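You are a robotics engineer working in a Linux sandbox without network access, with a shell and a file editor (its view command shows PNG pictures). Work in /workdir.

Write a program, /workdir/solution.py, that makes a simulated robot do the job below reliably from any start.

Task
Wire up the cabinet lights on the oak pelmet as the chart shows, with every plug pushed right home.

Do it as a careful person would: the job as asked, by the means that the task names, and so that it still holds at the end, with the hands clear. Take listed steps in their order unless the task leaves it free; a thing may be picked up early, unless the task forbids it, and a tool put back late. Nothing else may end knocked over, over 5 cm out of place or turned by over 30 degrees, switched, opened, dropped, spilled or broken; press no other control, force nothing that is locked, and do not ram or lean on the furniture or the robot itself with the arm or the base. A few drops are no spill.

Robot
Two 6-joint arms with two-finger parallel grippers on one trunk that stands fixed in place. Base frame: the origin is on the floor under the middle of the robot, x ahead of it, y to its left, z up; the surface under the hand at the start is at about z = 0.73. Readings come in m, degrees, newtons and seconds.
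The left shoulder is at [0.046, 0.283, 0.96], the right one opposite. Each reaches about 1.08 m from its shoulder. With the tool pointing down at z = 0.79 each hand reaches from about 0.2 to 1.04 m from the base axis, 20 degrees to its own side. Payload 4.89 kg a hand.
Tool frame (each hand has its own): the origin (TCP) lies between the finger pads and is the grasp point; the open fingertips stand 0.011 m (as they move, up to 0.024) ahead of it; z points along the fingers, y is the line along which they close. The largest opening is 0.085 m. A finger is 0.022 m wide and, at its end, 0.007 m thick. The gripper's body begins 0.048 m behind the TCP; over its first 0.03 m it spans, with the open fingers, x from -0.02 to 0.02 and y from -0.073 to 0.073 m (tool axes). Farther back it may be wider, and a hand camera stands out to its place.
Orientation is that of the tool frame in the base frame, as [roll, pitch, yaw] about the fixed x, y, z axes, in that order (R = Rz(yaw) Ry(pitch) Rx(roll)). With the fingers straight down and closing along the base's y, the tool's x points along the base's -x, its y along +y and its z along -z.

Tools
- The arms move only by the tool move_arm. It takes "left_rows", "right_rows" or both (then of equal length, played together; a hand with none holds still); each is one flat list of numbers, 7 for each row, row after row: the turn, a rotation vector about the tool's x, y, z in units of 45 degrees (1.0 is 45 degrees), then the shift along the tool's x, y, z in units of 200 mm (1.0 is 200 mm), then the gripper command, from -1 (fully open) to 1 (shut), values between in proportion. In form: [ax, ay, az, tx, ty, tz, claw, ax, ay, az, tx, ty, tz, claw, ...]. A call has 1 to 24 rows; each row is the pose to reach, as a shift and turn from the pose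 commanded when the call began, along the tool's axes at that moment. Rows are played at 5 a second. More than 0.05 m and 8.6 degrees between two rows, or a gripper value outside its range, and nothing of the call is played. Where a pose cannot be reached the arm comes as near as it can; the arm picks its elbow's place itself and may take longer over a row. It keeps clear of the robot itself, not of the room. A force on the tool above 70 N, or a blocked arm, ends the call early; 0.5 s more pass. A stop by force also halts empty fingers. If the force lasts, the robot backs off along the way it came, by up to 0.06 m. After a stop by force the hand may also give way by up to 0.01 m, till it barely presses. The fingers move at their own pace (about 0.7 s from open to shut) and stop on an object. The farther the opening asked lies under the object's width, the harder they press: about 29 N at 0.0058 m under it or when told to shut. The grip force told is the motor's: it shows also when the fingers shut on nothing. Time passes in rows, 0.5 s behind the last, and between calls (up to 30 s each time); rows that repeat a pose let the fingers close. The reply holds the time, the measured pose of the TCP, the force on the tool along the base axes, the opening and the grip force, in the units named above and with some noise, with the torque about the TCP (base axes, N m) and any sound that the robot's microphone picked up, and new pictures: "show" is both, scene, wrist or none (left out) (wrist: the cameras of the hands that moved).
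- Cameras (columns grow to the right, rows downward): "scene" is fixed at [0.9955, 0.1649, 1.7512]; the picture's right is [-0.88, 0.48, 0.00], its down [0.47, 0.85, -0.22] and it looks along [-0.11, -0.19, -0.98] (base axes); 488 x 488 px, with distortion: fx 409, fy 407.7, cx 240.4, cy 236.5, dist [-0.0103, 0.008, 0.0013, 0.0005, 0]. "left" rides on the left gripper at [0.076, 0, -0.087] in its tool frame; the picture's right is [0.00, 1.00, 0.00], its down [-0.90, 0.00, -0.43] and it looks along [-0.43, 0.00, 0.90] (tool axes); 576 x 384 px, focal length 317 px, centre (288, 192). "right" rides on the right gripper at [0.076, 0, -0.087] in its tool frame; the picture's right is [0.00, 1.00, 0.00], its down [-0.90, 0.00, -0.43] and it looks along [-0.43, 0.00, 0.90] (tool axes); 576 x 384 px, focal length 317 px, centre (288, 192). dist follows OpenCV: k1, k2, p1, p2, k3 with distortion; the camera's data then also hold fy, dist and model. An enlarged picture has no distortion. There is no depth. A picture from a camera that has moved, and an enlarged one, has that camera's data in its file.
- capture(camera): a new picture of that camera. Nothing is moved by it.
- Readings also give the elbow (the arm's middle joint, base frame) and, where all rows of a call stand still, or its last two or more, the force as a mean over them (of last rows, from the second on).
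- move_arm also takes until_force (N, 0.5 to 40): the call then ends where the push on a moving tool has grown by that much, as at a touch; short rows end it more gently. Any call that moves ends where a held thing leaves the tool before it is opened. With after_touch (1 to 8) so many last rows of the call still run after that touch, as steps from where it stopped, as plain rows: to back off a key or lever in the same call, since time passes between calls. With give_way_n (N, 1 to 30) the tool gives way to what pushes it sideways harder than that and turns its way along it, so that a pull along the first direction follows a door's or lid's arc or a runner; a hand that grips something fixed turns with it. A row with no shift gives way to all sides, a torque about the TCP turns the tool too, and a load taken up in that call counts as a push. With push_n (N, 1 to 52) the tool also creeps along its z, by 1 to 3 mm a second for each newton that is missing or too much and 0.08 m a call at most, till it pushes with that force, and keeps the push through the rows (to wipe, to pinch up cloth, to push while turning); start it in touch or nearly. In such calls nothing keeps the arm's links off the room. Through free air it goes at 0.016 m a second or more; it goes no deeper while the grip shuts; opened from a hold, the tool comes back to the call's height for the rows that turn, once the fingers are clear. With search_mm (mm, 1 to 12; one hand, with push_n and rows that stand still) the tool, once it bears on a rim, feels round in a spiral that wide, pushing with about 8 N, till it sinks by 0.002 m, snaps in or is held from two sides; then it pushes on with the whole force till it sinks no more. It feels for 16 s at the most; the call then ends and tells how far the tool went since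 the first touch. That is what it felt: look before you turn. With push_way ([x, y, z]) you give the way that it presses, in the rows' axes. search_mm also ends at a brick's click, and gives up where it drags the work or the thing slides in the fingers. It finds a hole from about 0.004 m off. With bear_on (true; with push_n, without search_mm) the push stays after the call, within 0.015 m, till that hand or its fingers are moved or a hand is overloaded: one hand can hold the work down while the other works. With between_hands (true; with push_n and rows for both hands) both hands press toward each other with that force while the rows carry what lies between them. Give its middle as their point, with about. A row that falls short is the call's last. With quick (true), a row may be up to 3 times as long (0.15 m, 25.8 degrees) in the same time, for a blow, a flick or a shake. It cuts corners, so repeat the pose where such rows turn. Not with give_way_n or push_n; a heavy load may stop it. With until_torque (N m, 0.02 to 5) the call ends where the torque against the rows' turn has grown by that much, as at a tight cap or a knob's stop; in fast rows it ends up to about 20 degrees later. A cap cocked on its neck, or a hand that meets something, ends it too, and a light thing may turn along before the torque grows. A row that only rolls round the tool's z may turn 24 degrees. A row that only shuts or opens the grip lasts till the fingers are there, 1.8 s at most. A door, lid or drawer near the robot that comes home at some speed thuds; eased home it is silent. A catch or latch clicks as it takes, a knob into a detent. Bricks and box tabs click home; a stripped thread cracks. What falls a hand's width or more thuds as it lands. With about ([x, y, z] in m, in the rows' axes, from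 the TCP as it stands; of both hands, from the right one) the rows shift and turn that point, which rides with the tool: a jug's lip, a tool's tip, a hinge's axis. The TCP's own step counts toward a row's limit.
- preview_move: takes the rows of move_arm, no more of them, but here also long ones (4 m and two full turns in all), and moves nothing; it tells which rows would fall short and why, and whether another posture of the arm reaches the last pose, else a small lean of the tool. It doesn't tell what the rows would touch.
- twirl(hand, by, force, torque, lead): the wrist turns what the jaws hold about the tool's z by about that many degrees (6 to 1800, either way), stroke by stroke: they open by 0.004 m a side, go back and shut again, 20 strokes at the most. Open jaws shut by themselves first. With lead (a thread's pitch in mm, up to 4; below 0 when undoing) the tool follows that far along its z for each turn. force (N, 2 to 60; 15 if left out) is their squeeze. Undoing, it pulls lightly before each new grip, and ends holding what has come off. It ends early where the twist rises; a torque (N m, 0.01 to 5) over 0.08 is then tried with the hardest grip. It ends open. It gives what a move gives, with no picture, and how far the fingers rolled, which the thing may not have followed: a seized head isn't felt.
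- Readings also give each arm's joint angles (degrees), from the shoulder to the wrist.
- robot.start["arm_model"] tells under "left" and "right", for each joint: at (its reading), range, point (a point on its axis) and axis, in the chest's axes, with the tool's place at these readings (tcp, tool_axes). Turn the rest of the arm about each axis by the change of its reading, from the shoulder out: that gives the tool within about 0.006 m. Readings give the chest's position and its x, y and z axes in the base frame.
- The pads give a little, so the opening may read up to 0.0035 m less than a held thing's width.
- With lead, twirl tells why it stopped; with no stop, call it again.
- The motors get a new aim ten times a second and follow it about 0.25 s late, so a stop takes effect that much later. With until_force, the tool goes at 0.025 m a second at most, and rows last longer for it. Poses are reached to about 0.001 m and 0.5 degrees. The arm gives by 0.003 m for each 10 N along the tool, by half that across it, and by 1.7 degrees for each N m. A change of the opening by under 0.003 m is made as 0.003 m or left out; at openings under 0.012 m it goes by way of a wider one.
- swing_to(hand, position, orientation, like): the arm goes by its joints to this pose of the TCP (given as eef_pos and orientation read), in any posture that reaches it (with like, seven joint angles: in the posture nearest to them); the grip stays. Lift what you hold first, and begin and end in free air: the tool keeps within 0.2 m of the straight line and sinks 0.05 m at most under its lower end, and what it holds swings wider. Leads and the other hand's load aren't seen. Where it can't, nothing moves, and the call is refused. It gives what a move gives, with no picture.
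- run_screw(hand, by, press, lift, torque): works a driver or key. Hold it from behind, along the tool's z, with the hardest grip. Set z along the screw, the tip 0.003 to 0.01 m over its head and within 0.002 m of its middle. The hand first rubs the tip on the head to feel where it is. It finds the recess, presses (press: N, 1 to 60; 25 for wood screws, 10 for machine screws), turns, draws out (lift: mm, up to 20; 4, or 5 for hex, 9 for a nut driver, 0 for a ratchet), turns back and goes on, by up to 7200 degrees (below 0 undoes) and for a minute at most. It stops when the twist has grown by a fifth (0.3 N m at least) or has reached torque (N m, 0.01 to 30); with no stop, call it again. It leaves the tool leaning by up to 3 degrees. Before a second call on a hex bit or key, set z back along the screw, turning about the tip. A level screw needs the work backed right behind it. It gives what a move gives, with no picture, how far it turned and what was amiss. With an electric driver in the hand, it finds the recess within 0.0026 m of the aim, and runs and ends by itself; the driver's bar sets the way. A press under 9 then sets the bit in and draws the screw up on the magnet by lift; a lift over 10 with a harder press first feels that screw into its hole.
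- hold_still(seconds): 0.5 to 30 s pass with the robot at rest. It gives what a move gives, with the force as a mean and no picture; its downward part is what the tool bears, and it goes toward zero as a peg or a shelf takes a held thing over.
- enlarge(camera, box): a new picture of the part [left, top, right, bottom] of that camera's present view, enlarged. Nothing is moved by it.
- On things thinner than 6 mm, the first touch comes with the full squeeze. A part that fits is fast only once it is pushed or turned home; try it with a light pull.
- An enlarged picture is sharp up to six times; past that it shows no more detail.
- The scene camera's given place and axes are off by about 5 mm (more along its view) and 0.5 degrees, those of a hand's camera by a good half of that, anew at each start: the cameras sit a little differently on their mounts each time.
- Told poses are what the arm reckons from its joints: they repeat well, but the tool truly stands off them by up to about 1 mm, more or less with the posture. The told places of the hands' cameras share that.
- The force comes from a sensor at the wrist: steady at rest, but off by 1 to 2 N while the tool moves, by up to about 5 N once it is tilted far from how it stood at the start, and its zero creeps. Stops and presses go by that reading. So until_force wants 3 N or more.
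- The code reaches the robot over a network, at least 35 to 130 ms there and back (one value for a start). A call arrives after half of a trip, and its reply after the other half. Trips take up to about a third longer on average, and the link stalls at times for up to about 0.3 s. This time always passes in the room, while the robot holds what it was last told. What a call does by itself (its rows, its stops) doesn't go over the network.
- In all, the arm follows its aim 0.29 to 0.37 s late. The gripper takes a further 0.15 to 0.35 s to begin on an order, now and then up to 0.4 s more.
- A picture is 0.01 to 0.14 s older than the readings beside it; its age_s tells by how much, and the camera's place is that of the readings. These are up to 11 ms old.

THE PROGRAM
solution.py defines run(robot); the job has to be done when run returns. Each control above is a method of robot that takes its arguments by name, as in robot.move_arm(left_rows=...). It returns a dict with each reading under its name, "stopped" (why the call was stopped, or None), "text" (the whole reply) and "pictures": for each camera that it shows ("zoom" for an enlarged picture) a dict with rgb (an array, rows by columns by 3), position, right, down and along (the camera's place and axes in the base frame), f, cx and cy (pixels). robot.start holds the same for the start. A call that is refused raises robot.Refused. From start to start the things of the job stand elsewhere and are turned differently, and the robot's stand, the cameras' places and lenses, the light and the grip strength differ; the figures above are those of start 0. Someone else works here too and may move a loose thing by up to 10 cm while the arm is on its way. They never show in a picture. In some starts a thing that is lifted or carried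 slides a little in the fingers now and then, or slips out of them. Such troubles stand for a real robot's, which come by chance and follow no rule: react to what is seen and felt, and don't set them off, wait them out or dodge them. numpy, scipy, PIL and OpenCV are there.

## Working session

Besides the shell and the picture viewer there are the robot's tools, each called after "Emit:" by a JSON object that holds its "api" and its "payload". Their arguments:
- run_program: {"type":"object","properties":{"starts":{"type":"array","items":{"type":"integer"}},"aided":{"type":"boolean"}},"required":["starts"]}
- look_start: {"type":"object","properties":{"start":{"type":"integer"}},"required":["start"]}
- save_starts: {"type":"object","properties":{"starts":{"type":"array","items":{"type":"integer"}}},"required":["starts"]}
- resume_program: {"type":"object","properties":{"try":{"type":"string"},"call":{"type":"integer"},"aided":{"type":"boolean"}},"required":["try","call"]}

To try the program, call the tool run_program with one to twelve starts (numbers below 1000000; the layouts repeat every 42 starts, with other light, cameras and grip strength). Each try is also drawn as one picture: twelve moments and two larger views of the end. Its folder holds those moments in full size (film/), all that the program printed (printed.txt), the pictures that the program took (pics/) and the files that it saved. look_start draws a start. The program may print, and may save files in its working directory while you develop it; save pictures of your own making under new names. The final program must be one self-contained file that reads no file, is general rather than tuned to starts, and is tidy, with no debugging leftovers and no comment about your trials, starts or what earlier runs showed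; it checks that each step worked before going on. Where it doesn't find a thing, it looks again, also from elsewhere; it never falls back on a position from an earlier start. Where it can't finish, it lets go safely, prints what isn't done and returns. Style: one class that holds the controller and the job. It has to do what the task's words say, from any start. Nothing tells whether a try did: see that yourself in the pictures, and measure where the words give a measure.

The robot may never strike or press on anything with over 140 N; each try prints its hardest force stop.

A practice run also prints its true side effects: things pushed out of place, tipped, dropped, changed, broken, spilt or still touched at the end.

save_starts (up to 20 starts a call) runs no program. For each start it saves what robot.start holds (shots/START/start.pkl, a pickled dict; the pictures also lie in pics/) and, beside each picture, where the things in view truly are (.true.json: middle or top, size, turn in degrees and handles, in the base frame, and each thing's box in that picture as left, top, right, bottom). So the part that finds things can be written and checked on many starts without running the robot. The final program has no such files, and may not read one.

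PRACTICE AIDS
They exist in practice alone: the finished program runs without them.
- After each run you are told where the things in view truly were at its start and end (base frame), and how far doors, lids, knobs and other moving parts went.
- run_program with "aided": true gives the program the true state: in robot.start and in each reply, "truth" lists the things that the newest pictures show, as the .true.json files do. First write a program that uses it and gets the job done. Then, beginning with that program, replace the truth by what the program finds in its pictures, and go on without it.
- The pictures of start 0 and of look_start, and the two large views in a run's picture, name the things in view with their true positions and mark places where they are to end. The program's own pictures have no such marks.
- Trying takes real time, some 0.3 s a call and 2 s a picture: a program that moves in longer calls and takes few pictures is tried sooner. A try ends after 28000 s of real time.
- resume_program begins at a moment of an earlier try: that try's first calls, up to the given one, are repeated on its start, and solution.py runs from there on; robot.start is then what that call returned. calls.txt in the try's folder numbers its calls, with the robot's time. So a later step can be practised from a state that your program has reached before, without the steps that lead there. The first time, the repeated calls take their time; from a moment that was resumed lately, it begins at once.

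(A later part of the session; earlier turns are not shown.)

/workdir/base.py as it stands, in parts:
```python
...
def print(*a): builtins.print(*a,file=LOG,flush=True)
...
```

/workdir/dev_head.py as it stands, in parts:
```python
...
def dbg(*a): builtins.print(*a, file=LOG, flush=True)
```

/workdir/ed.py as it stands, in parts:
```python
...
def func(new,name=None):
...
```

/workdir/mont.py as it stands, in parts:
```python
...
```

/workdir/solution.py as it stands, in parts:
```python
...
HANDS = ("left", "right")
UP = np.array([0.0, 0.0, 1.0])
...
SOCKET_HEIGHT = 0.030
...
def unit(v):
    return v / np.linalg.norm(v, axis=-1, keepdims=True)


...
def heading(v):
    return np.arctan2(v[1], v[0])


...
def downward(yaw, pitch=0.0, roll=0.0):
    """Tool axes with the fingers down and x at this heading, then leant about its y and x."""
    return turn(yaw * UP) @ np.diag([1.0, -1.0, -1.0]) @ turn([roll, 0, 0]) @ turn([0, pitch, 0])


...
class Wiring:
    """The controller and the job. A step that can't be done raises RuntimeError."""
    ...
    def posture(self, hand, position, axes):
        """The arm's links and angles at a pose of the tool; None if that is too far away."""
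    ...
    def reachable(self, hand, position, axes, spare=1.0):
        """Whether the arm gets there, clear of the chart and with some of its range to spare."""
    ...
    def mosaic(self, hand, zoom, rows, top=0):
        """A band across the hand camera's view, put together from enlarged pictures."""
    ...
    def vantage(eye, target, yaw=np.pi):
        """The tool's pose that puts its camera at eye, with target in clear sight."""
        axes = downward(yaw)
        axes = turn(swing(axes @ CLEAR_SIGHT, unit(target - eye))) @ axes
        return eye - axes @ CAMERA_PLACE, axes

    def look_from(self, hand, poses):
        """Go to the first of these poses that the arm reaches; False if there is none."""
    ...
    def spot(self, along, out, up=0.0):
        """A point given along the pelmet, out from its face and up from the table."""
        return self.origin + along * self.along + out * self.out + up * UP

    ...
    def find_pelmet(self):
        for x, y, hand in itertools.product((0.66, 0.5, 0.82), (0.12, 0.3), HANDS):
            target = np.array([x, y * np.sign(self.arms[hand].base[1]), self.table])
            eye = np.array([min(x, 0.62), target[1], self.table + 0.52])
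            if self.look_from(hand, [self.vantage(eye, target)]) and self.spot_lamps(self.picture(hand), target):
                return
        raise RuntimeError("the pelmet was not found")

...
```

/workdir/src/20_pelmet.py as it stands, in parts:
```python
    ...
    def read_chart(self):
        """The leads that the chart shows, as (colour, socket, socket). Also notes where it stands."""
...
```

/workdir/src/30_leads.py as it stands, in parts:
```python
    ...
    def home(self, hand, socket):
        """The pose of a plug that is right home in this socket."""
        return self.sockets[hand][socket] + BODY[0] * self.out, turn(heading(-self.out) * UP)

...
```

```bash
cd /workdir && cat src/30_leads.py; cat ed.py dev_head.py e4.py off.py mont.py
```

```text
    # ---------------------------------------------------------------- seeing the leads

    def survey(self, colour, attempt=0):
        """Look down on the leads of one colour; each further attempt looks from elsewhere."""
        row = self.sockets["left"]
        ends = [k for lead in self.leads if lead[0] == colour for k in lead[1:]]
        along = (row[ends].mean(0) - self.origin) @ self.along + (0, 0.07, -0.07, 0.15, -0.15)[attempt % 5]
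        eyes = [self.spot(along, out, up) for out, up in ((0.18, 0.56), (0.12, 0.53), (0.07, 0.5), (0.02, 0.46))]
        poses = [self.vantage(eye, eye + unit(self.spot(along, -0.02) - eye) + unit(self.spot(along, 0.38) - eye))
                 for eye in eyes]
        for hand in self.hands_for(self.spot(3 * along, 0)):
            if self.look_from(hand, poses):
                scene = self.top_view(self.mosaic(hand, 3, 2), hand, (along - 0.45, along + 0.45), (0, 0.42))
                scene.plugs = self.free_plugs(scene, colour)
                return scene
        raise RuntimeError("no arm reaches a place to look from")

    def top_view(self, view, hand, alongs, outs):
        """A map of this part of the table, with what is red and what is white on it."""
        outs = max(outs[0], 0.003), max(outs[1], 0.06)
        grid = sheet(self.spot(0, 0, 2 * CORD_RADIUS), self.along, alongs, self.out, outs)
        pixels = project(view, grid)
        rgb = cv2.remap(view.rgb, pixels.astype(np.float32), None, cv2.INTER_LINEAR, borderMode=cv2.BORDER_REFLECT)
        seen = ((pixels > 0) & (pixels < view.rgb.shape[1::-1])).all(2)
        for finger in finger_boxes(view.opening):
            seen &= outside_by(pixels.reshape(-1, 2), project(view, placed(finger, view.tool))).reshape(seen.shape) > 0
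        masks = {}
        for colour, tone, faintest in (("red", redness(rgb) + 40, 44), ("white", whiteness(rgb), 50)):
            tone = cv2.GaussianBlur(tone, (0, 0), 0.8)
            ground = cv2.medianBlur(np.clip(tone[::4, ::4], 0, 255).astype(np.uint8), 29)
            rise = tone - cv2.resize(ground, tone.shape[::-1])
            mask = (rise > 0.45 * np.maximum(cv2.dilate(rise, np.ones((11, 11))), faintest)) & seen
            mask &= ~masks.get("red", ~seen)
            _, labels, stats, _ = cv2.connectedComponentsWithStats(mask.astype(np.uint8))
            masks[colour] = mask & (stats[labels, cv2.CC_STAT_AREA] > 60)
        return Record(view=view, hand=hand, grid=grid, seen=seen, masks=masks)

    def on_map(self, scene, points):
        """Column and row at which points show on the map."""
        corner = scene.grid[0, 0]
        return (seen_at(scene.view, points, corner[2]) - corner) @ np.transpose([self.along, self.out]) / PIXEL

    def off_map(self, scene, pixels):
        return scene.grid[0, 0] + PIXEL * np.asarray(pixels) @ [self.along, self.out]

    def paint(self, image, scene, points, value, corner=(0, 0)):
        pixels = self.on_map(scene, points) - corner
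        cv2.fillConvexPoly(image, np.round(16 * pixels[hull(pixels)]).astype(np.int32), value, shift=4)

    def cover(self, scene, colour, pose, margin):
        """The part of the map that a plug covers, widened by so many pixels."""
        image = np.zeros(scene.seen.shape, np.uint8)
        for points in plug_parts(colour).values():
            self.paint(image, scene, placed(points, pose), 1)
        return cv2.dilate(image, np.ones((2 * margin + 1,) * 2)) > 0

    def home(self, hand, socket):
        """The pose of a plug that is right home in this socket."""
        return self.sockets[hand][socket] + BODY[0] * self.out, turn(heading(-self.out) * UP)

    def free_plugs(self, scene, colour):
        """The plugs of this colour that are in no socket, the clearest first."""
        mask = scene.masks[colour].copy()
        for socket, seated in self.seated.items():
            mask &= ~self.cover(scene, seated, self.home(scene.hand, socket), 3)
        thickness = cv2.distanceTransform(np.pad(mask, 1).astype(np.uint8), cv2.DIST_L2, 5)[1:-1, 1:-1] * PIXEL
        thickness[cv2.dilate(thickness, np.ones((61, 61))) > 0.015] = 0
        plugs = []
        for _ in range(20):
            i, j = np.unravel_index(thickness.argmax(), thickness.shape)
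            if thickness[i, j] < 0.0048:
                break
            plug = self.match_plug(scene, mask, colour, np.array([j, i]))
            cv2.circle(thickness, (int(j), int(i)), 16, 0, -1)
            if plug.score > 0.55:
                thickness[self.cover(scene, colour, plug.pose, 1)] = 0
                if all(np.linalg.norm(plug.pose[0] - other.pose[0]) > 0.01 for other in plugs):
                    plugs.append(plug)
        loose = sum(2 * (lead[0] == colour) for lead in self.leads) - list(self.seated.values()).count(colour)
        return sorted(plugs, key=lambda plug: -plug.score)[:loose]

    def match_plug(self, scene, mask, colour, pixel):
        """The plug lying flat whose silhouette fits best near this place on the map."""
        size, play = 72, 22
        padded = np.pad(mask, size + play).astype(np.float32)
        patch = padded[pixel[1]:, pixel[0]:][:2 * (size + play) + 1, :2 * (size + play) + 1]
        position = seen_at(scene.view, self.off_map(scene, pixel), self.table + BODY[2])
        parts, best = plug_parts(colour), Record(score=-np.inf)
        for yaw in np.radians(np.arange(0, 360, 5)):
            pose = position, turn(yaw * UP)
            template = np.zeros((2 * size + 1,) * 2, np.float32)
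            for name, weight in (("cord", 2), ("boot", 2), ("body", 1)):
                self.paint(template, scene, placed(parts[name], pose), weight, pixel - size)
            total = template.sum()
            template[(cv2.dilate(template, np.ones((9, 9))) > 0) & (template == 0)] = -1.2
            _, score, _, where = cv2.minMaxLoc(cv2.matchTemplate(patch, template / total, cv2.TM_CCORR))
            if score > best.score:
                shifted = seen_at(scene.view, self.off_map(scene, pixel + where - play), position[2])
                best = Record(score=score, pose=(shifted, pose[1]), colour=colour, socket=None, mate=None, cord=None)
        return best

    def trace_leads(self, scene, colour):
        """Find each plug's cord and the plug at its other end. Returns all plugs, seated ones too."""
        plugs = scene.plugs + [Record(pose=self.home(scene.hand, socket), colour=colour, socket=socket, mate=None)
                               for socket, seated in self.seated.items() if seated == colour]
        mask = scene.masks[colour]
        inside = cv2.distanceTransform(mask.astype(np.uint8), cv2.DIST_L2, 5) * PIXEL
        toll = np.where(mask, 1.5 * np.clip(1 - inside / (0.9 * CORD_RADIUS), 0, 1), 5.0)
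        others = scene.masks["white" if colour == "red" else "red"].astype(np.uint8)
        toll[~mask & ~scene.seen] = 1.5
        toll[~mask & (cv2.dilate(others, np.ones((5, 5))) > 0)] = 1.0
        for plug in plugs:
            toll[self.cover(scene, colour, plug.pose, 0)] = 0.6
        toll = np.pad(toll[1:-1, 1:-1], 1, constant_values=2.5)
        ways = [self.follow_cord(scene, toll, plug, plugs) for plug in plugs]

        def pairings(rest):
            if not rest:
                yield 0.0, {}
                return
            a = rest[0]
            for b in rest:
                own = ways[a][a].cost + 30 if b == a else ways[a][b].cost + ways[b][a].cost
                for cost, mates in pairings([k for k in rest if k not in (a, b)]):
                    yield cost + min(own, 120 if b == a else np.inf), {a: b, b: a, **mates}

        ranked = sorted(pairings(list(range(len(plugs)))), key=lambda pairing: pairing[0])
        least, mates = ranked[0]
        for a, plug in enumerate(plugs):
            plug.mate = plugs[mates[a]] if mates[a] != a else None
            plug.cord, plug.strain = ways[a][mates[a]].path, ways[a][mates[a]].cost
            plug.certainty = min((cost - least for cost, other in ranked if other[a] != mates[a]), default=np.inf)
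        return plugs

    def follow_cord(self, scene, toll, start, plugs):
        """Beam search for smooth ways of a cord's length: the best to each other plug's tail and,
        in the start's own place, the best with an open end."""
        stride = 0.003
        bends = np.radians([0, -3, 3, -7, 7, -12, 12, -18, 18, -26, 26])
        ends = np.array([self.on_map(scene, placed(np.outer([-BODY[0] - BOOT_LENGTH, 0], [1, 0, 0]), plug.pose))
                         for plug in plugs]) @ [1, 1j]
        tails, inward = ends[:, 0], np.angle(ends[:, 1] - ends[:, 0])
        own = [plug is start for plug in plugs].index(True)
        place, angle, cost = tails[[own]], inward[[own]] + np.pi, np.zeros(1)
        side, veer = (grid.ravel() for grid in np.meshgrid(np.arange(-6, 7, 2), np.radians([-15, 0, 15])))
        place, angle, cost = place + 1j * side * np.exp(1j * angle), angle + veer, (side / 5) ** 2
        history, best = [], [(np.inf, 0, 0)] * len(plugs)
        for count in range(int(1.12 * CORD_LENGTH[start.colour] / stride)):
            parent = np.repeat(np.arange(len(cost)), len(bends))
            angle = (angle[:, None] + bends).ravel()
            place = place[parent] + stride / PIXEL * np.exp(1j * angle)
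            cost = (cost[:, None] + (bends / np.radians(14)) ** 2).ravel()
            cost += ndimage.map_coordinates(toll, [place.imag, place.real], order=1, mode="nearest")
            order = np.argsort(cost)
            cell = np.round(place.real / 2) * 1e6 + np.round(place.imag / 2) * 100 + np.round(wrap(angle) * 8)
            keep = order[np.sort(np.unique(cell[order], return_index=True)[1])[:1500]]
            place, angle, cost = place[keep], angle[keep], cost[keep]
            history.append((place, parent[keep]))
            misfit = (((count + 1) * stride - CORD_LENGTH[start.colour]) / 0.007) ** 2
            for k in range(len(plugs) if misfit < 100 else 0):
                arrival = 0 if k == own else abs(place - tails[k]) ** 2 / 16 + (wrap(angle - inward[k]) / 0.3) ** 2
                total = cost + arrival + misfit
                best[k] = min(best[k], (total.min(), count, total.argmin()))
        ways = []
        for total, count, index in best:
            path = []
            for places, parents in history[count::-1]:
                path.append([places[index].real, places[index].imag])
                index = parents[index]
            ways.append(Record(cost=total, path=self.off_map(scene, path[::-1])))
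        return ways

import re,glob
def sub(old,new,cnt=1):
    hits=[f for f in glob.glob('/workdir/src/*.py') if old in open(f).read()]
    assert len(hits)==1,(hits,old)
    s=open(hits[0]).read(); assert cnt==0 or s.count(old)==cnt,(s.count(old),old)
    open(hits[0],'w').write(s.replace(old,new))
def func(new,name=None):
    name=name or re.search(r'def (\w+)\(',new).group(1)
    for f in glob.glob('/workdir/src/*.py'):
        s=open(f).read(); m=re.search(r'^( *)def %s\(.*\n(?:\1 +.*\n|\n(?=\n*\1 ))*'%name,s,re.M)
        if m:
            new=new.strip('\n')
            open(f,'w').write(s[:m.start()]+(new+'\n' if new else '')+s[m.end()+(0 if new else 1):]); return
    raise KeyError(name)

import pickle, time, builtins, traceback
LOG = open('out.txt', 'w')
np.set_printoptions(suppress=True, linewidth=200, precision=4, legacy='1.25')
def dbg(*a): builtins.print(*a, file=LOG, flush=True)
_ls=least_squares
def least_squares(f,x0,**k):
    r=_ls(f,x0,**k)
    if len(x0)>12: dbg('rms',r.fun.std().round(2),'sd',np.sqrt(np.diag(np.linalg.inv(r.jac.T@r.jac)))[:10].round(2))
    return r
class Dev(Wiring):
    pics=[]
    def rings(s,v):
        r=super().rings(v); dbg(' ',len(r),v.axes[:,2].round(2)); return r
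    def adjust(s,si):
        r=super().adjust(si); dbg(len(si),r[0]*1e3,len(r[1]),(r[1]*1e3).round(1)[[0,-1]].ravel()); return r
def run(robot):
    w=Dev(robot)
    try:
        w.find_pelmet(); dbg(w.origin,w.along,w.state['time'])
        target=w.spot(.03,-.24,.13); hand=[h for h in HANDS if h not in w.parked][0]
        side=np.sign((w.arms[hand].base-w.origin)@w.along)
        for a in (.12,.0):
            w.look_from(hand,[w.vantage(w.spot(.03+side*a,d,h),target) for d,h in ((.03,.47),(-.02,.47),(-.08,.5),(.06,.42),(-.14,.5))])
            w.pics.append(('chart',hand,w.picture(hand,[96,0,480,256])))
        w.ridge=(w.spot(0,-.31,.265),w.along)
        w.find_sockets(); dbg(w.origin,w.along,w.state['time'])
        for a in (-.2,.14):
            hand=w.hands_for(w.spot(a*3,0))[0]
            w.look_from(hand,[w.vantage(w.spot(a,d,h),w.spot(a,.17)) for d,h in ((.14,.52),(.1,.5),(.06,.48),(.02,.46))])
            w.pics.append(('survey',hand,w.mosaic(hand,3,3)))
    except Exception: dbg(traceback.format_exc())
    pickle.dump((w.pics,{k:v for k,v in vars(w).items() if k not in('robot','state')}),open('log.pkl','wb'))
import glob,pickle,time,sys
exec(''.join(open(f).read() for f in sorted(glob.glob('/workdir/src/*.py'))))
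from mont import mont
np.set_printoptions(suppress=True, linewidth=200, precision=4, legacy='1.25')
def mk(d):
    w=Wiring.__new__(Wiring); w.__dict__.update(d); return w
def draw_fit(v,c,pose):
    im=v.rgb.copy()
    f=plug_edges(v,c,pose,.0007,("body","boot","pin"))
    if f:
      for q,e,w in zip(project(v,placed(f[0],pose)),f[2],f[3]):
        cv2.circle(im,tuple(np.round(q).astype(int)),1,(0,255,0),-1)
        if w>.4: cv2.circle(im,tuple(np.round(e).astype(int)),0,(0,0,255),-1)
    return im
def pstr(p): return f"{(p[0]*1e3).round(1)} {Rotation.from_matrix(p[1]).as_euler('xyz',degrees=True).round(1)}"
import pickle,numpy as np,cv2,sys
def load(s): return pickle.load(open(f'/workdir/shots/{s}/start.pkl','rb'))
def mont(ims,n,fn):
    h=max(i.shape[0] for i in ims); w=max(i.shape[1] for i in ims)
    r=(len(ims)+n-1)//n
    M=np.zeros((r*h,n*w,3),np.uint8)
    for k,i in enumerate(ims):
        if i.ndim==2: i=np.dstack([i]*3)
        M[k//n*h:k//n*h+i.shape[0],k%n*w:k%n*w+i.shape[1]]=i
    cv2.imwrite(fn,M[...,::-1])
if __name__=='__main__':
    s=load(0)
    for k,v in s.items():
        if k!='pictures': print(k,v)
    print({k:(v if k!='rgb' else v.shape) for k,v in s['pictures']['scene'].items()})
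    mont([load(i)['pictures']['scene']['rgb'] for i in range(12)],4,'v/a.png')
    mont([load(i)['pictures'][c]['rgb'] for i in range(6) for c in ('right','left')][:12],4,'v/b.png')
```

```bash
cd /workdir; cat a8.py; ls runs; ls runs/006_start3 runs/006_start3/pics | head -60; cat e3.py | head -80; nproc
```

```text
from off import *
L=pickle.load(open('runs/006_start3/log.pkl','rb'))
m=np.array([0.77,-5.49,0.71,-2.09,1.75,-0.86])*1e-3
ims=[]
for k,p in enumerate([p for p in L if p['tag'] in('pre','held','held2')]):
    A=Rotation.from_matrix(np.array([p['right'],p['down'],p['along']]).T).as_matrix()
    tool=np.array(p['st']['right_eef_pos']),Rotation.from_euler('xyz',p['st']['right_orientation'],degrees=True).as_matrix()
    v=remounted(Record(rgb=p['rgb'],position=p['position'],axes=A,f=p['f'],centre=np.array([p['cx'],p['cy']])-.5,tool=tool,opening=p['st']['right_opening']),m)
    c='red' if k<3 else 'white'
    for dz in (0,.002):
        g=compose(tool,(np.array([.004,0,.019+dz]),np.diag([1.,-1,-1])))
        t=time.time(); f,q=fit_plug([v],c,g,[3,3,3,5,5,5] if p['tag']=='pre' else [3,.5,3,1,5,1])
        print(p['tag'],pstr(compose(inverse(tool),f)),round(q,2),round(time.time()-t,2))
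    ims.append(draw_fit(v,c,f)[:,200:440])
mont(ims,9,'v/a.png')
004_start0
005_start3
006_start3
007_start36
007_start4
007_start6
008_start36
008_start4
008_start6
runs/006_start3:
calls.txt
film
film.png
log.pkl
out.txt
pics
printed.txt
solution.py

runs/006_start3/pics:
000_left.json
000_left.png
000_right.json
000_right.png
000_scene.json
000_scene.png
009_zoom.json
009_zoom.png
011_zoom.json
011_zoom.png
013_zoom.json
013_zoom.png
016_zoom.json
016_zoom.png
018_zoom.json
018_zoom.png
026_zoom.json
026_zoom.png
027_zoom.json
027_zoom.png
031_zoom.json
031_zoom.png
034_right.json
034_right.png
038_zoom.json
038_zoom.png
040_zoom.json
040_zoom.png
043_zoom.json
043_zoom.png
045_zoom.json
045_zoom.png
048_zoom.json
048_zoom.png
051_zoom.json
051_zoom.png
052_zoom.json
052_zoom.png
055_zoom.json
055_zoom.png
058_right.json
058_right.png
061_zoom.json
061_zoom.png
064_zoom.json
064_zoom.png
066_zoom.json
066_zoom.png
069_zoom.json
def run(robot):
    b=B(robot); h='right'
    def obs(tag): b.pic('scene',[40,150,300,410],tag)
    def plug(c,yaw,sy,front,pin,off=(0,0),search=False):
        d=np.array([np.cos(np.radians(yaw)),np.sin(np.radians(yaw)),0]); g=np.array([*c,zt+.001])+d*(front-.017)
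        b.claw[h]=1-2*.03/.085
        b.go(h,g+[0,0,.09],down(yaw)); b.go(h,g,step=.02)
        b.pic(h,[216,200,360,296],'pre'); b.grip(h,0); b.pic(h,[216,180,360,276],'held')
        b.go(h,g+[0,0,.06],step=.015); obs('lift')
        S=np.array([.5657+.017,sy+off[0],.7615+off[1]+g[2]-.736])
        b.go(h,S+[.03,0,.03],down(180),step=.015); obs('turn')
        b.go(h,S+[pin+.003,0,0],down(180),step=.015); b.pic(h,[216,180,360,276],'held2')
        if search:
            b.play(h,[b.pose(h)]*3,push_n=25,search_mm=4,push_way=[1,0,0])
        else:
          for k in range(14):
            b.go(h,S+[pin+.001-k*.0015,0,0],down(180),rest=2)
            if b.st[h+'_force'][0]>28: break
        b.pic(h,[216,180,360,276],'in'); obs('in')
        b.grip(h,.026); b.go(h,b.pose(h)[0]+[0,0,.08],step=.02); obs('out')
    try:
        b.go('left',[.6,.45,1.1],down(180))
        b.claw[h]=1-2*.012/.085
        b.go(h,[.75,-.25,.765],down(180)); b.go(h,[.75,-.25,.745],step=.002,until_force=3); b.play(h,[b.pose(h)]*3)
        zt=b.pose(h)[0][2]
        plug((.634,-.19),100,-.148,.013,.010)
        b.go(h,[.62,-.17,.86],down(100)); b.pic(h,tag='after')
        plug((.655,-.002),272,-.104,.011,.014,off=(.0015,0.0015),search=True)
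        b.go(h,[.63,-.12,.86],down(270)); b.pic(h,tag='after')
        plug((.724,.136),238,-.06,.011,.014)
        b.go(h,[.60,-.10,.83],down(270)); b.pic(h,tag='after')
    finally: b.save()
2
```

View /workdir/start0/pics/000_scene.png

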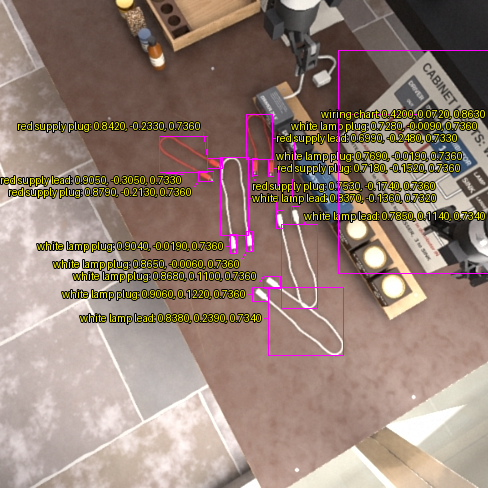

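```bash
cd /workdir && cat runs/006_start3/out.txt | cut -c1-260 | head -70; python - <<'E'
import pickle
from mont import mont
L=pickle.load(open('runs/006_start3/log.pkl','rb'))
print([(p['tag'],p['rgb'].shape) for p in L])
print(L[0]['st'].keys())
mont([p['rgb'] for p in L if p['rgb'].shape[1]==576 and p['tag'] in('pre','held','held2','in','after')][:9],3,'v/a.png')
E
```

```text
mv left 2.3 1.4 None [0.6001, 0.4501, 1.0999] [-179.9, 0.1, 180.0] [0.3, -0.2, 0.2] 0.0853 0.1 [0.05, 0.03, 0.01] []
mv right 5.0 1.6 None [0.75, -0.2495, 0.7645] [-180.0, 0.1, 180.0] [0.3, -0.7, 0.7] 0.0119 0.1 [0.09, 0.02, 0.01] []
mv right 7.1 1.3 stopped in row 7 (right hand): the force on the tool changed by as much as was asked; the commanded pose now lies on the row's line, as far along as the tool got [0.7496, -0.2505, 0.7552] [-180.0, 0.1, 179.9] [0.4, 0.3, 1.1] 0.0119 0.0 [-0.04,
mv right 8.4 1.2 None [0.7496, -0.2505, 0.7552] [-180.0, 0.1, 179.9] [0.1, 0.4, 0.5] 0.0119 0.2 [-0.06, 0.0, 0.01] []
mv right 11.5 1.9 None [0.6353, -0.1939, 0.8467] [-179.9, 0.3, 100.2] [0.3, -0.1, -0.1] 0.0299 0.1 [0.01, 0.02, 0.0] []
mv right 13.6 1.3 None [0.6349, -0.1936, 0.7556] [-179.8, 0.2, 100.2] [0.0, 0.2, 0.5] 0.0299 0.0 [-0.03, -0.01, 0.01] []
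pic 0 right pre (384, 576, 3) 1266.6 288.0 -32.0 0.8
mv right 15.4 1.5 None [0.6349, -0.1936, 0.7556] [-179.8, 0.3, 100.2] [0.2, 0.4, 0.8] 0.0122 30.5 [-0.06, 0.01, 0.0] []
pic 1 right held (384, 576, 3) 1266.6 288.0 48.0 0.6
mv right 17.6 3.3 None [0.6345, -0.1941, 0.8164] [-179.8, 0.2, 100.2] [0.1, 0.4, -0.2] 0.0122 30.7 [-0.04, 0.0, 0.0] []
pic 2 scene lift (488, 488, 3) 797.3 375.9 162.6 0.8
mv right 20.9 5.5 None [0.613, -0.1479, 0.812] [180.0, 0.2, 179.9] [0.0, 0.0, 0.4] 0.0122 30.7 [0.01, -0.02, 0.0] []
pic 3 scene turn (488, 488, 3) 797.3 375.9 162.6 1.0
mv right 22.7 2.5 None [0.595, -0.1482, 0.7819] [179.8, -0.3, 179.8] [0.6, -0.3, 0.3] 0.0122 30.5 [0.05, 0.08, 0.0] []
pic 4 right held2 (384, 576, 3) 1266.6 288.0 48.0 0.6
mv right 24.1 1.4 None [0.5941, -0.1477, 0.7817] [-180.0, 0.2, -179.7] [0.5, 0.2, 0.2] 0.0122 30.8 [-0.03, 0.06, 0.0] []
mv right 25.4 1.4 None [0.5925, -0.1484, 0.7818] [180.0, 0.2, 179.8] [0.5, 0.1, -0.1] 0.0122 30.3 [-0.02, 0.06, 0.02] []
mv right 26.7 1.6 None [0.5912, -0.1479, 0.7818] [179.8, -0.1, 179.9] [3.4, -0.4, -0.8] 0.0122 30.7 [-0.07, 0.02, 0.03] []
mv right 28.0 2.2 None [0.5908, -0.1477, 0.7815] [-179.7, 0.2, -179.7] [8.8, 0.5, -2.5] 0.0122 30.9 [-0.01, -0.16, -0.02] []
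mv right 29.3 1.6 None [0.5905, -0.1479, 0.7813] [-180.0, 0.8, 179.7] [16.0, 0.8, -4.2] 0.0122 30.5 [0.04, -0.32, -0.05] []
mv right 30.6 1.8 None [0.5902, -0.1478, 0.7818] [179.9, 0.6, 180.0] [29.1, 2.9, -8.1] 0.0122 31.1 [0.03, -0.59, -0.09] []
pic 5 right in (384, 576, 3) 1266.6 288.0 48.0 0.6
pic 6 scene in (488, 488, 3) 797.3 375.9 162.6 0.6
mv right 33.2 2.7 None [0.5895, -0.1478, 0.781] [179.9, 0.6, 180.0] [0.0, -0.1, 0.5] 0.0263 0.1 [0.01, -0.03, 0.0] []
mv right 35.1 1.4 None [0.5827, -0.148, 0.862] [179.8, -1.0, 180.0] [-0.1, 0.1, 0.1] 0.0263 0.0 [-0.02, -0.02, -0.01] []
pic 7 scene out (488, 488, 3) 797.3 375.9 162.6 0.6
mv right 38.5 1.9 None [0.6209, -0.1705, 0.8597] [-179.8, -0.2, 100.3] [0.3, 0.1, -0.1] 0.0263 0.1 [-0.03, 0.02, 0.0] []
pic 8 right after (384, 576, 3) 316.6 288.0 192.0 0.9
mv right 44.2 3.1 None [0.655, 0.0045, 0.8453] [-179.8, -0.1, -88.0] [0.3, -0.7, 0.6] 0.0302 0.0 [0.11, 0.03, 0.01] []
mv right 46.3 1.5 None [0.6545, 0.0034, 0.7563] [180.0, -0.2, -88.1] [0.4, -0.2, 0.5] 0.0302 0.1 [0.04, 0.04, 0.01] []
pic 9 right pre (384, 576, 3) 1266.6 288.0 -32.0 0.5
mv right 48.1 1.5 None [0.6545, 0.0033, 0.7564] [180.0, -0.2, -88.1] [0.2, -0.5, 0.2] 0.0122 31.1 [0.08, 0.02, 0.0] []
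pic 10 right held (384, 576, 3) 1266.6 288.0 48.0 0.6
mv right 50.1 3.2 None [0.6547, 0.0039, 0.8168] [180.0, -0.2, -88.1] [0.5, 0.5, -0.9] 0.0122 31.1 [-0.07, 0.07, -0.02] []
pic 11 scene lift (488, 488, 3) 797.3 375.9 162.6 1.0
mv right 53.7 7.5 None [0.6128, -0.1017, 0.813] [-179.8, 0.0, -179.8] [0.3, 0.2, 0.1] 0.0122 30.6 [-0.02, 0.04, 0.02] []
pic 12 scene turn (488, 488, 3) 797.3 375.9 162.6 0.7
mv right 55.6 3.2 None [0.5995, -0.1034, 0.7826] [179.8, 0.2, 179.7] [0.4, 0.0, 0.4] 0.0122 31.1 [0.01, 0.04, 0.01] []
pic 13 right held2 (384, 576, 3) 1266.6 288.0 48.0 0.9
mv right 61.1 10.6 stopped in row 3 (right hand): it sank and bears again, or is held from two sides; the commanded pose is now the measured one [0.584, -0.1042, 0.7811] [179.6, 4.4, 179.7] [1.3, 0.8, -0.6] 0.0122 30.8 [0.01, 0.16, 0.01] ['the right tool went 
pic 14 right in (384, 576, 3) 1266.6 288.0 48.0 1.0
pic 15 scene in (488, 488, 3) 797.3 375.9 162.6 0.7
mv right 62.9 1.5 None [0.584, -0.1042, 0.7811] [179.6, 4.4, 179.7] [0.9, 0.0, 0.3] 0.0263 0.1 [0.01, 0.12, 0.0] []
mv right 64.8 1.1 None [0.5835, -0.1043, 0.8621] [179.6, 4.4, 179.7] [0.4, 0.1, -0.6] 0.0263 0.1 [-0.02, 0.03, -0.02] []
pic 16 scene out (488, 488, 3) 797.3 375.9 162.6 0.6
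mv right 68.4 1.8 None [0.63, -0.12, 0.8599] [-179.8, -0.2, -89.9] [0.2, 0.2, 0.4] 0.0263 0.3 [-0.03, 0.03, 0.0] []
pic 17 right after (384, 576, 3) 316.6 288.0 192.0 0.6
mv right 71.0 1.4 None [0.7268, 0.1413, 0.8469] [179.8, 0.0, -122.2] [0.2, -0.1, 0.3] 0.0302 0.1 [0.02, 0.02, -0.01] []
mv right 73.2 1.1 None [0.7276, 0.1409, 0.7559] [179.8, 0.1, -122.1] [0.5, -0.6, 0.3] 0.0302 0.1 [0.07, 0.05, 0.01] []
pic 18 right pre (384, 576, 3) 1266.6 288.0 -32.0 0.5
mv right 75.0 1.5 None [0.7276, 0.1409, 0.7559] [179.8, 0.1, -122.2] [0.6, -0.4, 0.5] 0.0122 30.7 [0.05, 0.07, 0.01] []
pic 19 right held (384, 576, 3) 1266.6 288.0 48.0 0.9
mv right 77.2 3.7 None [0.7274, 0.1411, 0.8162] [179.8, 0.1, -122.2] [0.5, -0.1, -0.3] 0.0122 30.8 [0.01, 0.05, -0.01] []
pic 20 scene lift (488, 488, 3) 797.3 375.9 162.6 0.7
mv right 81.6 9.2 None [0.613, -0.0597, 0.8117] [-179.7, 0.1, -179.9] [-0.1, 0.2, -0.1] 0.0122 30.7 [-0.02, -0.03, 0.0] []
pic 21 scene turn (488, 488, 3) 797.3 375.9 162.6 0.9
mv right 83.5 3.1 None [0.5997, -0.0604, 0.7812] [179.6, -0.1, -179.8] [0.5, 0.1, 0.7] 0.0122 31.1 [-0.01, 0.06, 0.0] []
pic 22 right held2 (384, 576, 3) 1266.6 288.0 48.0 0.7
mv right 84.9 2.0 None [0.598, -0.0596, 0.7821] [-179.7, 0.2, 179.7] [0.4, 0.0, -0.4] 0.0122 30.8 [0.02, 0.06, -0.01] []
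mv right 86.2 1.8 None [0.5967, -0.0602, 0.7819] [179.6, 0.0, -179.8] [3.3, -0.3, 0.1] 0.0122 31.1 [0.06, 0.05, 0.0] []
mv right 87.5 1.4 None [0.5966, -0.0601, 0.782] [180.0, 0.2, -179.9] [7.9, 0.9, -1.9] 0.0122 30.7 [0.04, -0.03, -0.03] []
mv right 88.8 1.7 None [0.5964, -0.0602, 0.7824] [-179.9, 0.8, 179.9] [18.2, 0.2, -1.8] 0.0122 31.0 [0.0, -0.23, 0.0] []
mv right 90.1 1.8 None [0.5965, -0.0603, 0.7823] [-179.9, 0.6, 179.7] [29.2, -0.7, -2.8] 0.0122 30.7 [-0.01, -0.49, 0.02] []
pic 23 right in (384, 576, 3) 1266.6 288.0 48.0 0.6
pic 24 scene in (488, 488, 3) 797.3 375.9 162.6 0.7
mv right 92.2 2.5 None [0.5966, -0.0603, 0.7822] [-179.8, 0.6, 179.8] [0.9, 0.0, -0.1] 0.0263 0.0 [0.0, 0.12, 0.0] []
mv right 94.1 1.1 None [0.5879, -0.06, 0.8611] [-179.9, -1.0, 179.8] [0.6, 0.0, -0.3] 0.0263 0.1 [0.01, 0.08, -0.01] []
pic 25 scene out (488, 488, 3) 797.3 375.9 162.6 1.0
mv right 97.8 2.1 None [0.6004, -0.1002, 0.8296] [179.8, 0.0, -89.8] [0.3, 0.0, -0.2] 0.0263 0.0 [-0.01, 0.04, -0.01] []
pic 26 right after (384, 576, 3) 316.6 288.0 192.0 0.6
[('pre', (384, 576, 3)), ('held', (384, 576, 3)), ('lift', (488, 488, 3)), ('turn', (488, 488, 3)), ('held2', (384, 576, 3)), ('in', (384, 576, 3)), ('in', (488, 488, 3)), ('out', (488, 488, 3)), ('after', (384, 576, 3)), ('pre', (384, 576, 3)), ('held', (384, 576, 3)), ('lift', (488, 488, 3)), ('turn', (488, 488, 3)), ('held2', (384, 576, 3)), ('in', (384, 576, 3)), ('in', (488, 488, 3)), ('out', (488, 488, 3)), ('after', (384, 576, 3)), ('pre', (384, 576, 3)), ('held', (384, 576, 3)), ('lift', (488, 488, 3)), ('turn', (488, 488, 3)), ('held2', (384, 576, 3)), ('in', (384, 576, 3)), ('in', (488, 488, 3)), ('out', (488, 488, 3)), ('after', (384, 576, 3))]
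dict_keys(['stopped', 'time', 'left_eef_pos', 'left_orientation', 'left_force', 'left_mean force', 'left_wrist_torque', 'left_opening', 'left_finger_force', 'left_joint angles', 'left_elbow', 'right_eef_pos', 'right_orientation', 'right_force', 'right_mean force', 'right_wrist_torque', 'right_opening', 'right_finger_force', 'right_joint angles', 'right_elbow', "right joints allow a turn about the tool's z of", 'chest position', 'chest axes', 'truth'])
```

View /workdir/v/a.png

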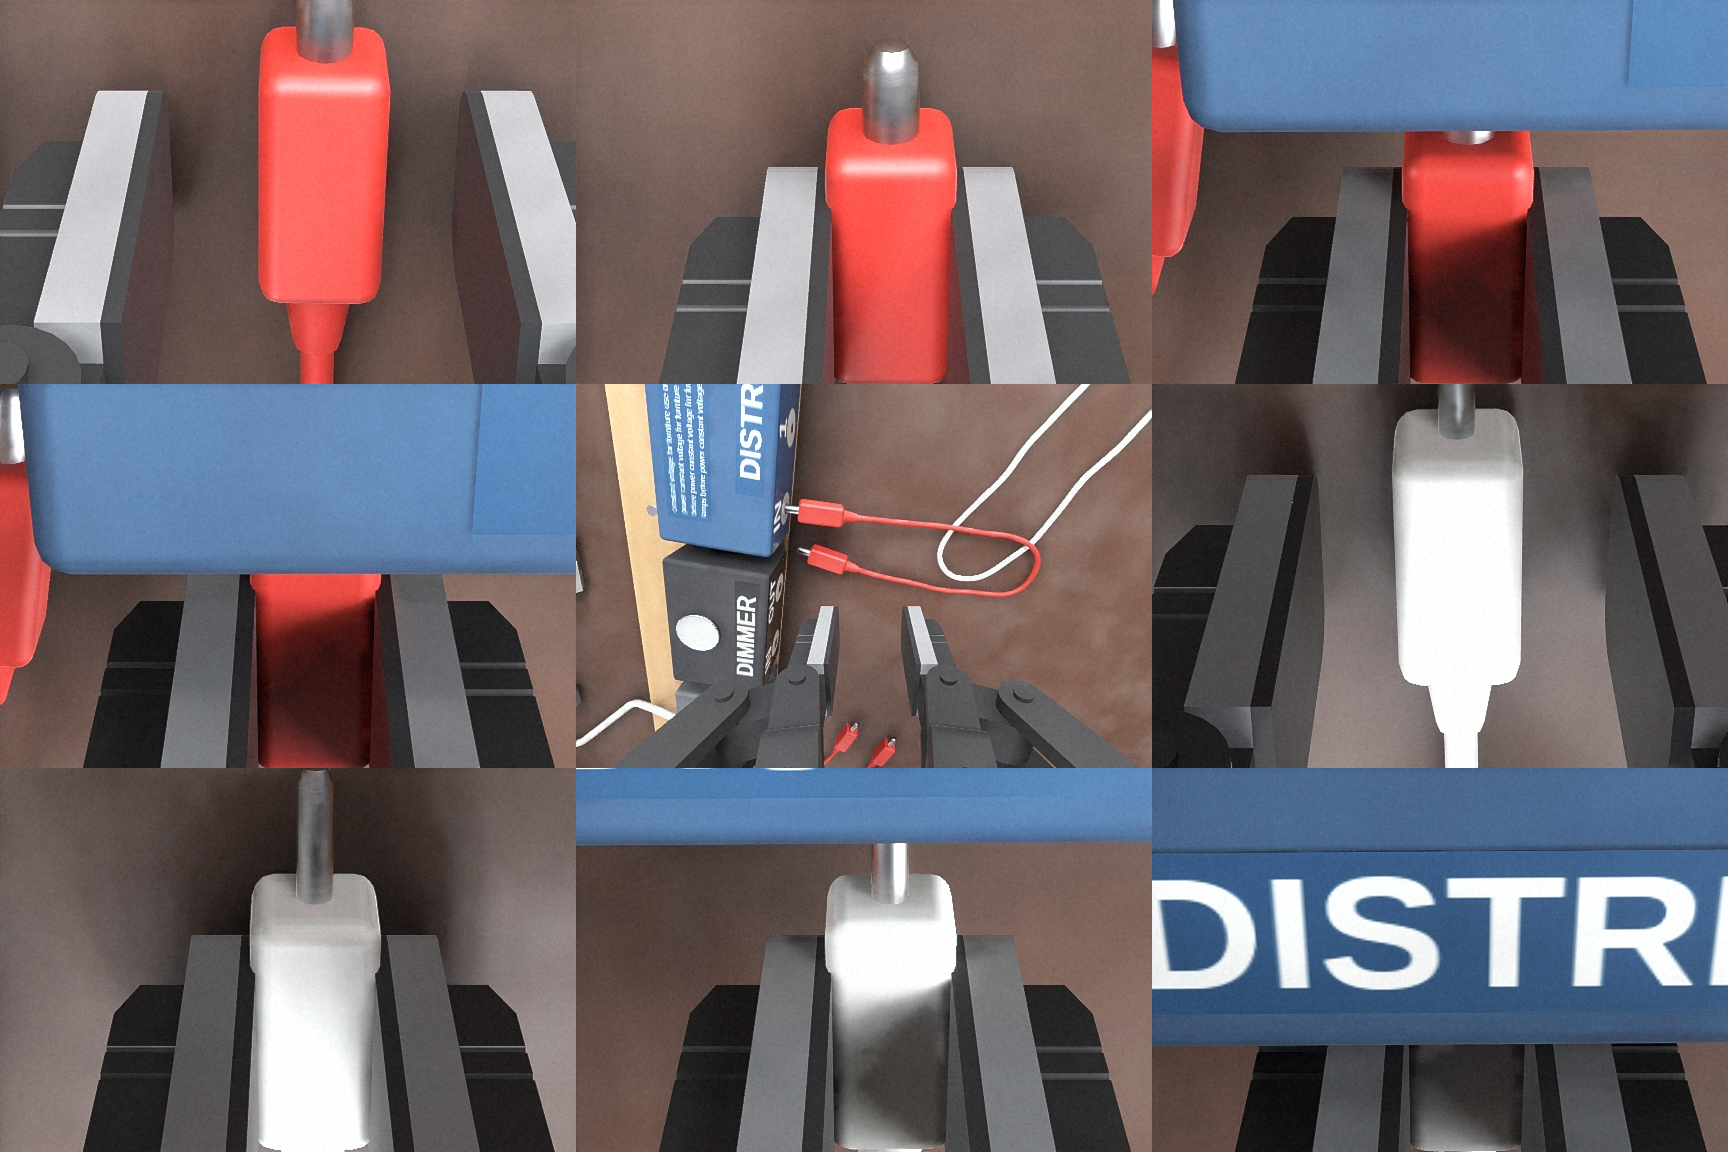

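```bash
cd /workdir && grep -o "the right tool went.*" runs/006_start3/out.txt; python - <<'E'
import pickle,cv2,numpy as np
from mont import mont
L=pickle.load(open('runs/006_start3/log.pkl','rb'))
A=[p for p in L if p['tag']=='after']
mont([cv2.resize(p['rgb'][:256,96:480],None,fx=2,fy=2,interpolation=cv2.INTER_CUBIC) for p in A[1:]],2,'v/a.png')
for k in (0,9,13,14,16,17,26):
    print(k,L[k]['tag'],L[k]['st']['right_eef_pos'])
    for t in L[k]['st']['truth']:
        if 'plug' in t['name'] and k in(13,16,17,26) and t.get('middle',[1])[0]<.62: print('   ',{a:b for a,b in t.items() if a!='box'})
E
```

```text
the right tool went since the first touch: [-0.0119, -0.0013, -0.0018]']
0 pre [0.6349, -0.1936, 0.7556]
9 pre [0.6545, 0.0034, 0.7563]
13 held2 [0.5995, -0.1034, 0.7826]
14 in [0.584, -0.1042, 0.7811]
16 out [0.5835, -0.1043, 0.8621]
17 after [0.63, -0.12, 0.8599]
26 after [0.6004, -0.1002, 0.8296]
```

View /workdir/v/a.png

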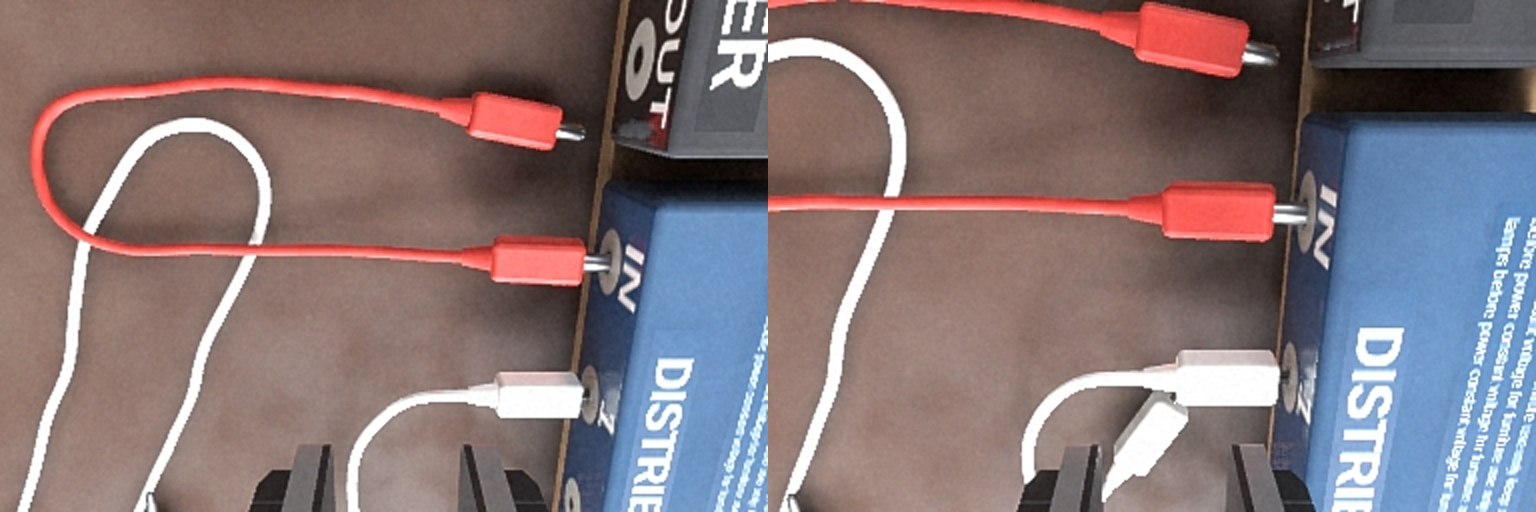

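```bash
cd /workdir
python - <<'E'
from ed import *
func('''
    def view_sockets(self, hand, distance):
        """Pictures of this hand's part of the pelmet from many sides, with the wrist turned many ways."""
        side = np.sign((self.arms[hand].base - self.origin) @ self.along)
        plans = []
        for along, degrees in ((0.19, -35), (0.0, -45), (0.08, -95), (0.08, 95), (0.0, 45), (0.19, 35)):
            yaw = heading(self.out) + np.radians(degrees)
            target = self.spot(0.03 + side * along, 0, SOCKET_HEIGHT)
            aside = (downward(yaw)[:, 0] @ self.along) * self.along * (0.3 if along > 0.1 else 0.85)
            poses = [self.vantage(target + distance * unit(out * self.out + UP + share * aside), target,
                                  yaw + change * np.sign(degrees))
                     for change in (0, 0.3, 0.6) for share in (1, 0.5, 0) for out in (1.1, 0.9, 0.7)]
            plans += [pose for pose in poses if self.reachable(hand, *pose, spare=1.5)][:1]
        plans.sort(key=lambda pose: self.posture(hand, *pose).twist)
        return [self.mosaic(hand, 2, 2) for pose in plans if self.look_from(hand, [pose])]
''','sight_sockets')
E
cat > e5.py <<'E'
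def run(robot):
    w=Wiring(robot); D={}
    try:
        w.find_pelmet(); dbg(w.origin,w.along,w.state['time'])
        w.leads=w.read_chart(); dbg(w.leads,w.ridge,w.state['time'])
        for hand in sorted(HANDS, key=lambda hand: hand in w.parked):
            D[hand]=w.view_sockets(hand,.23); dbg(hand,len(D[hand]),w.state['time'])
    except Exception: dbg(traceback.format_exc())
    pickle.dump((D,{k:v for k,v in vars(w).items() if k not in('robot','state')}),open('log.pkl','wb'))
E
cat src/*.py dev_head.py e5.py > solution.py
```

```text
(no output)
```

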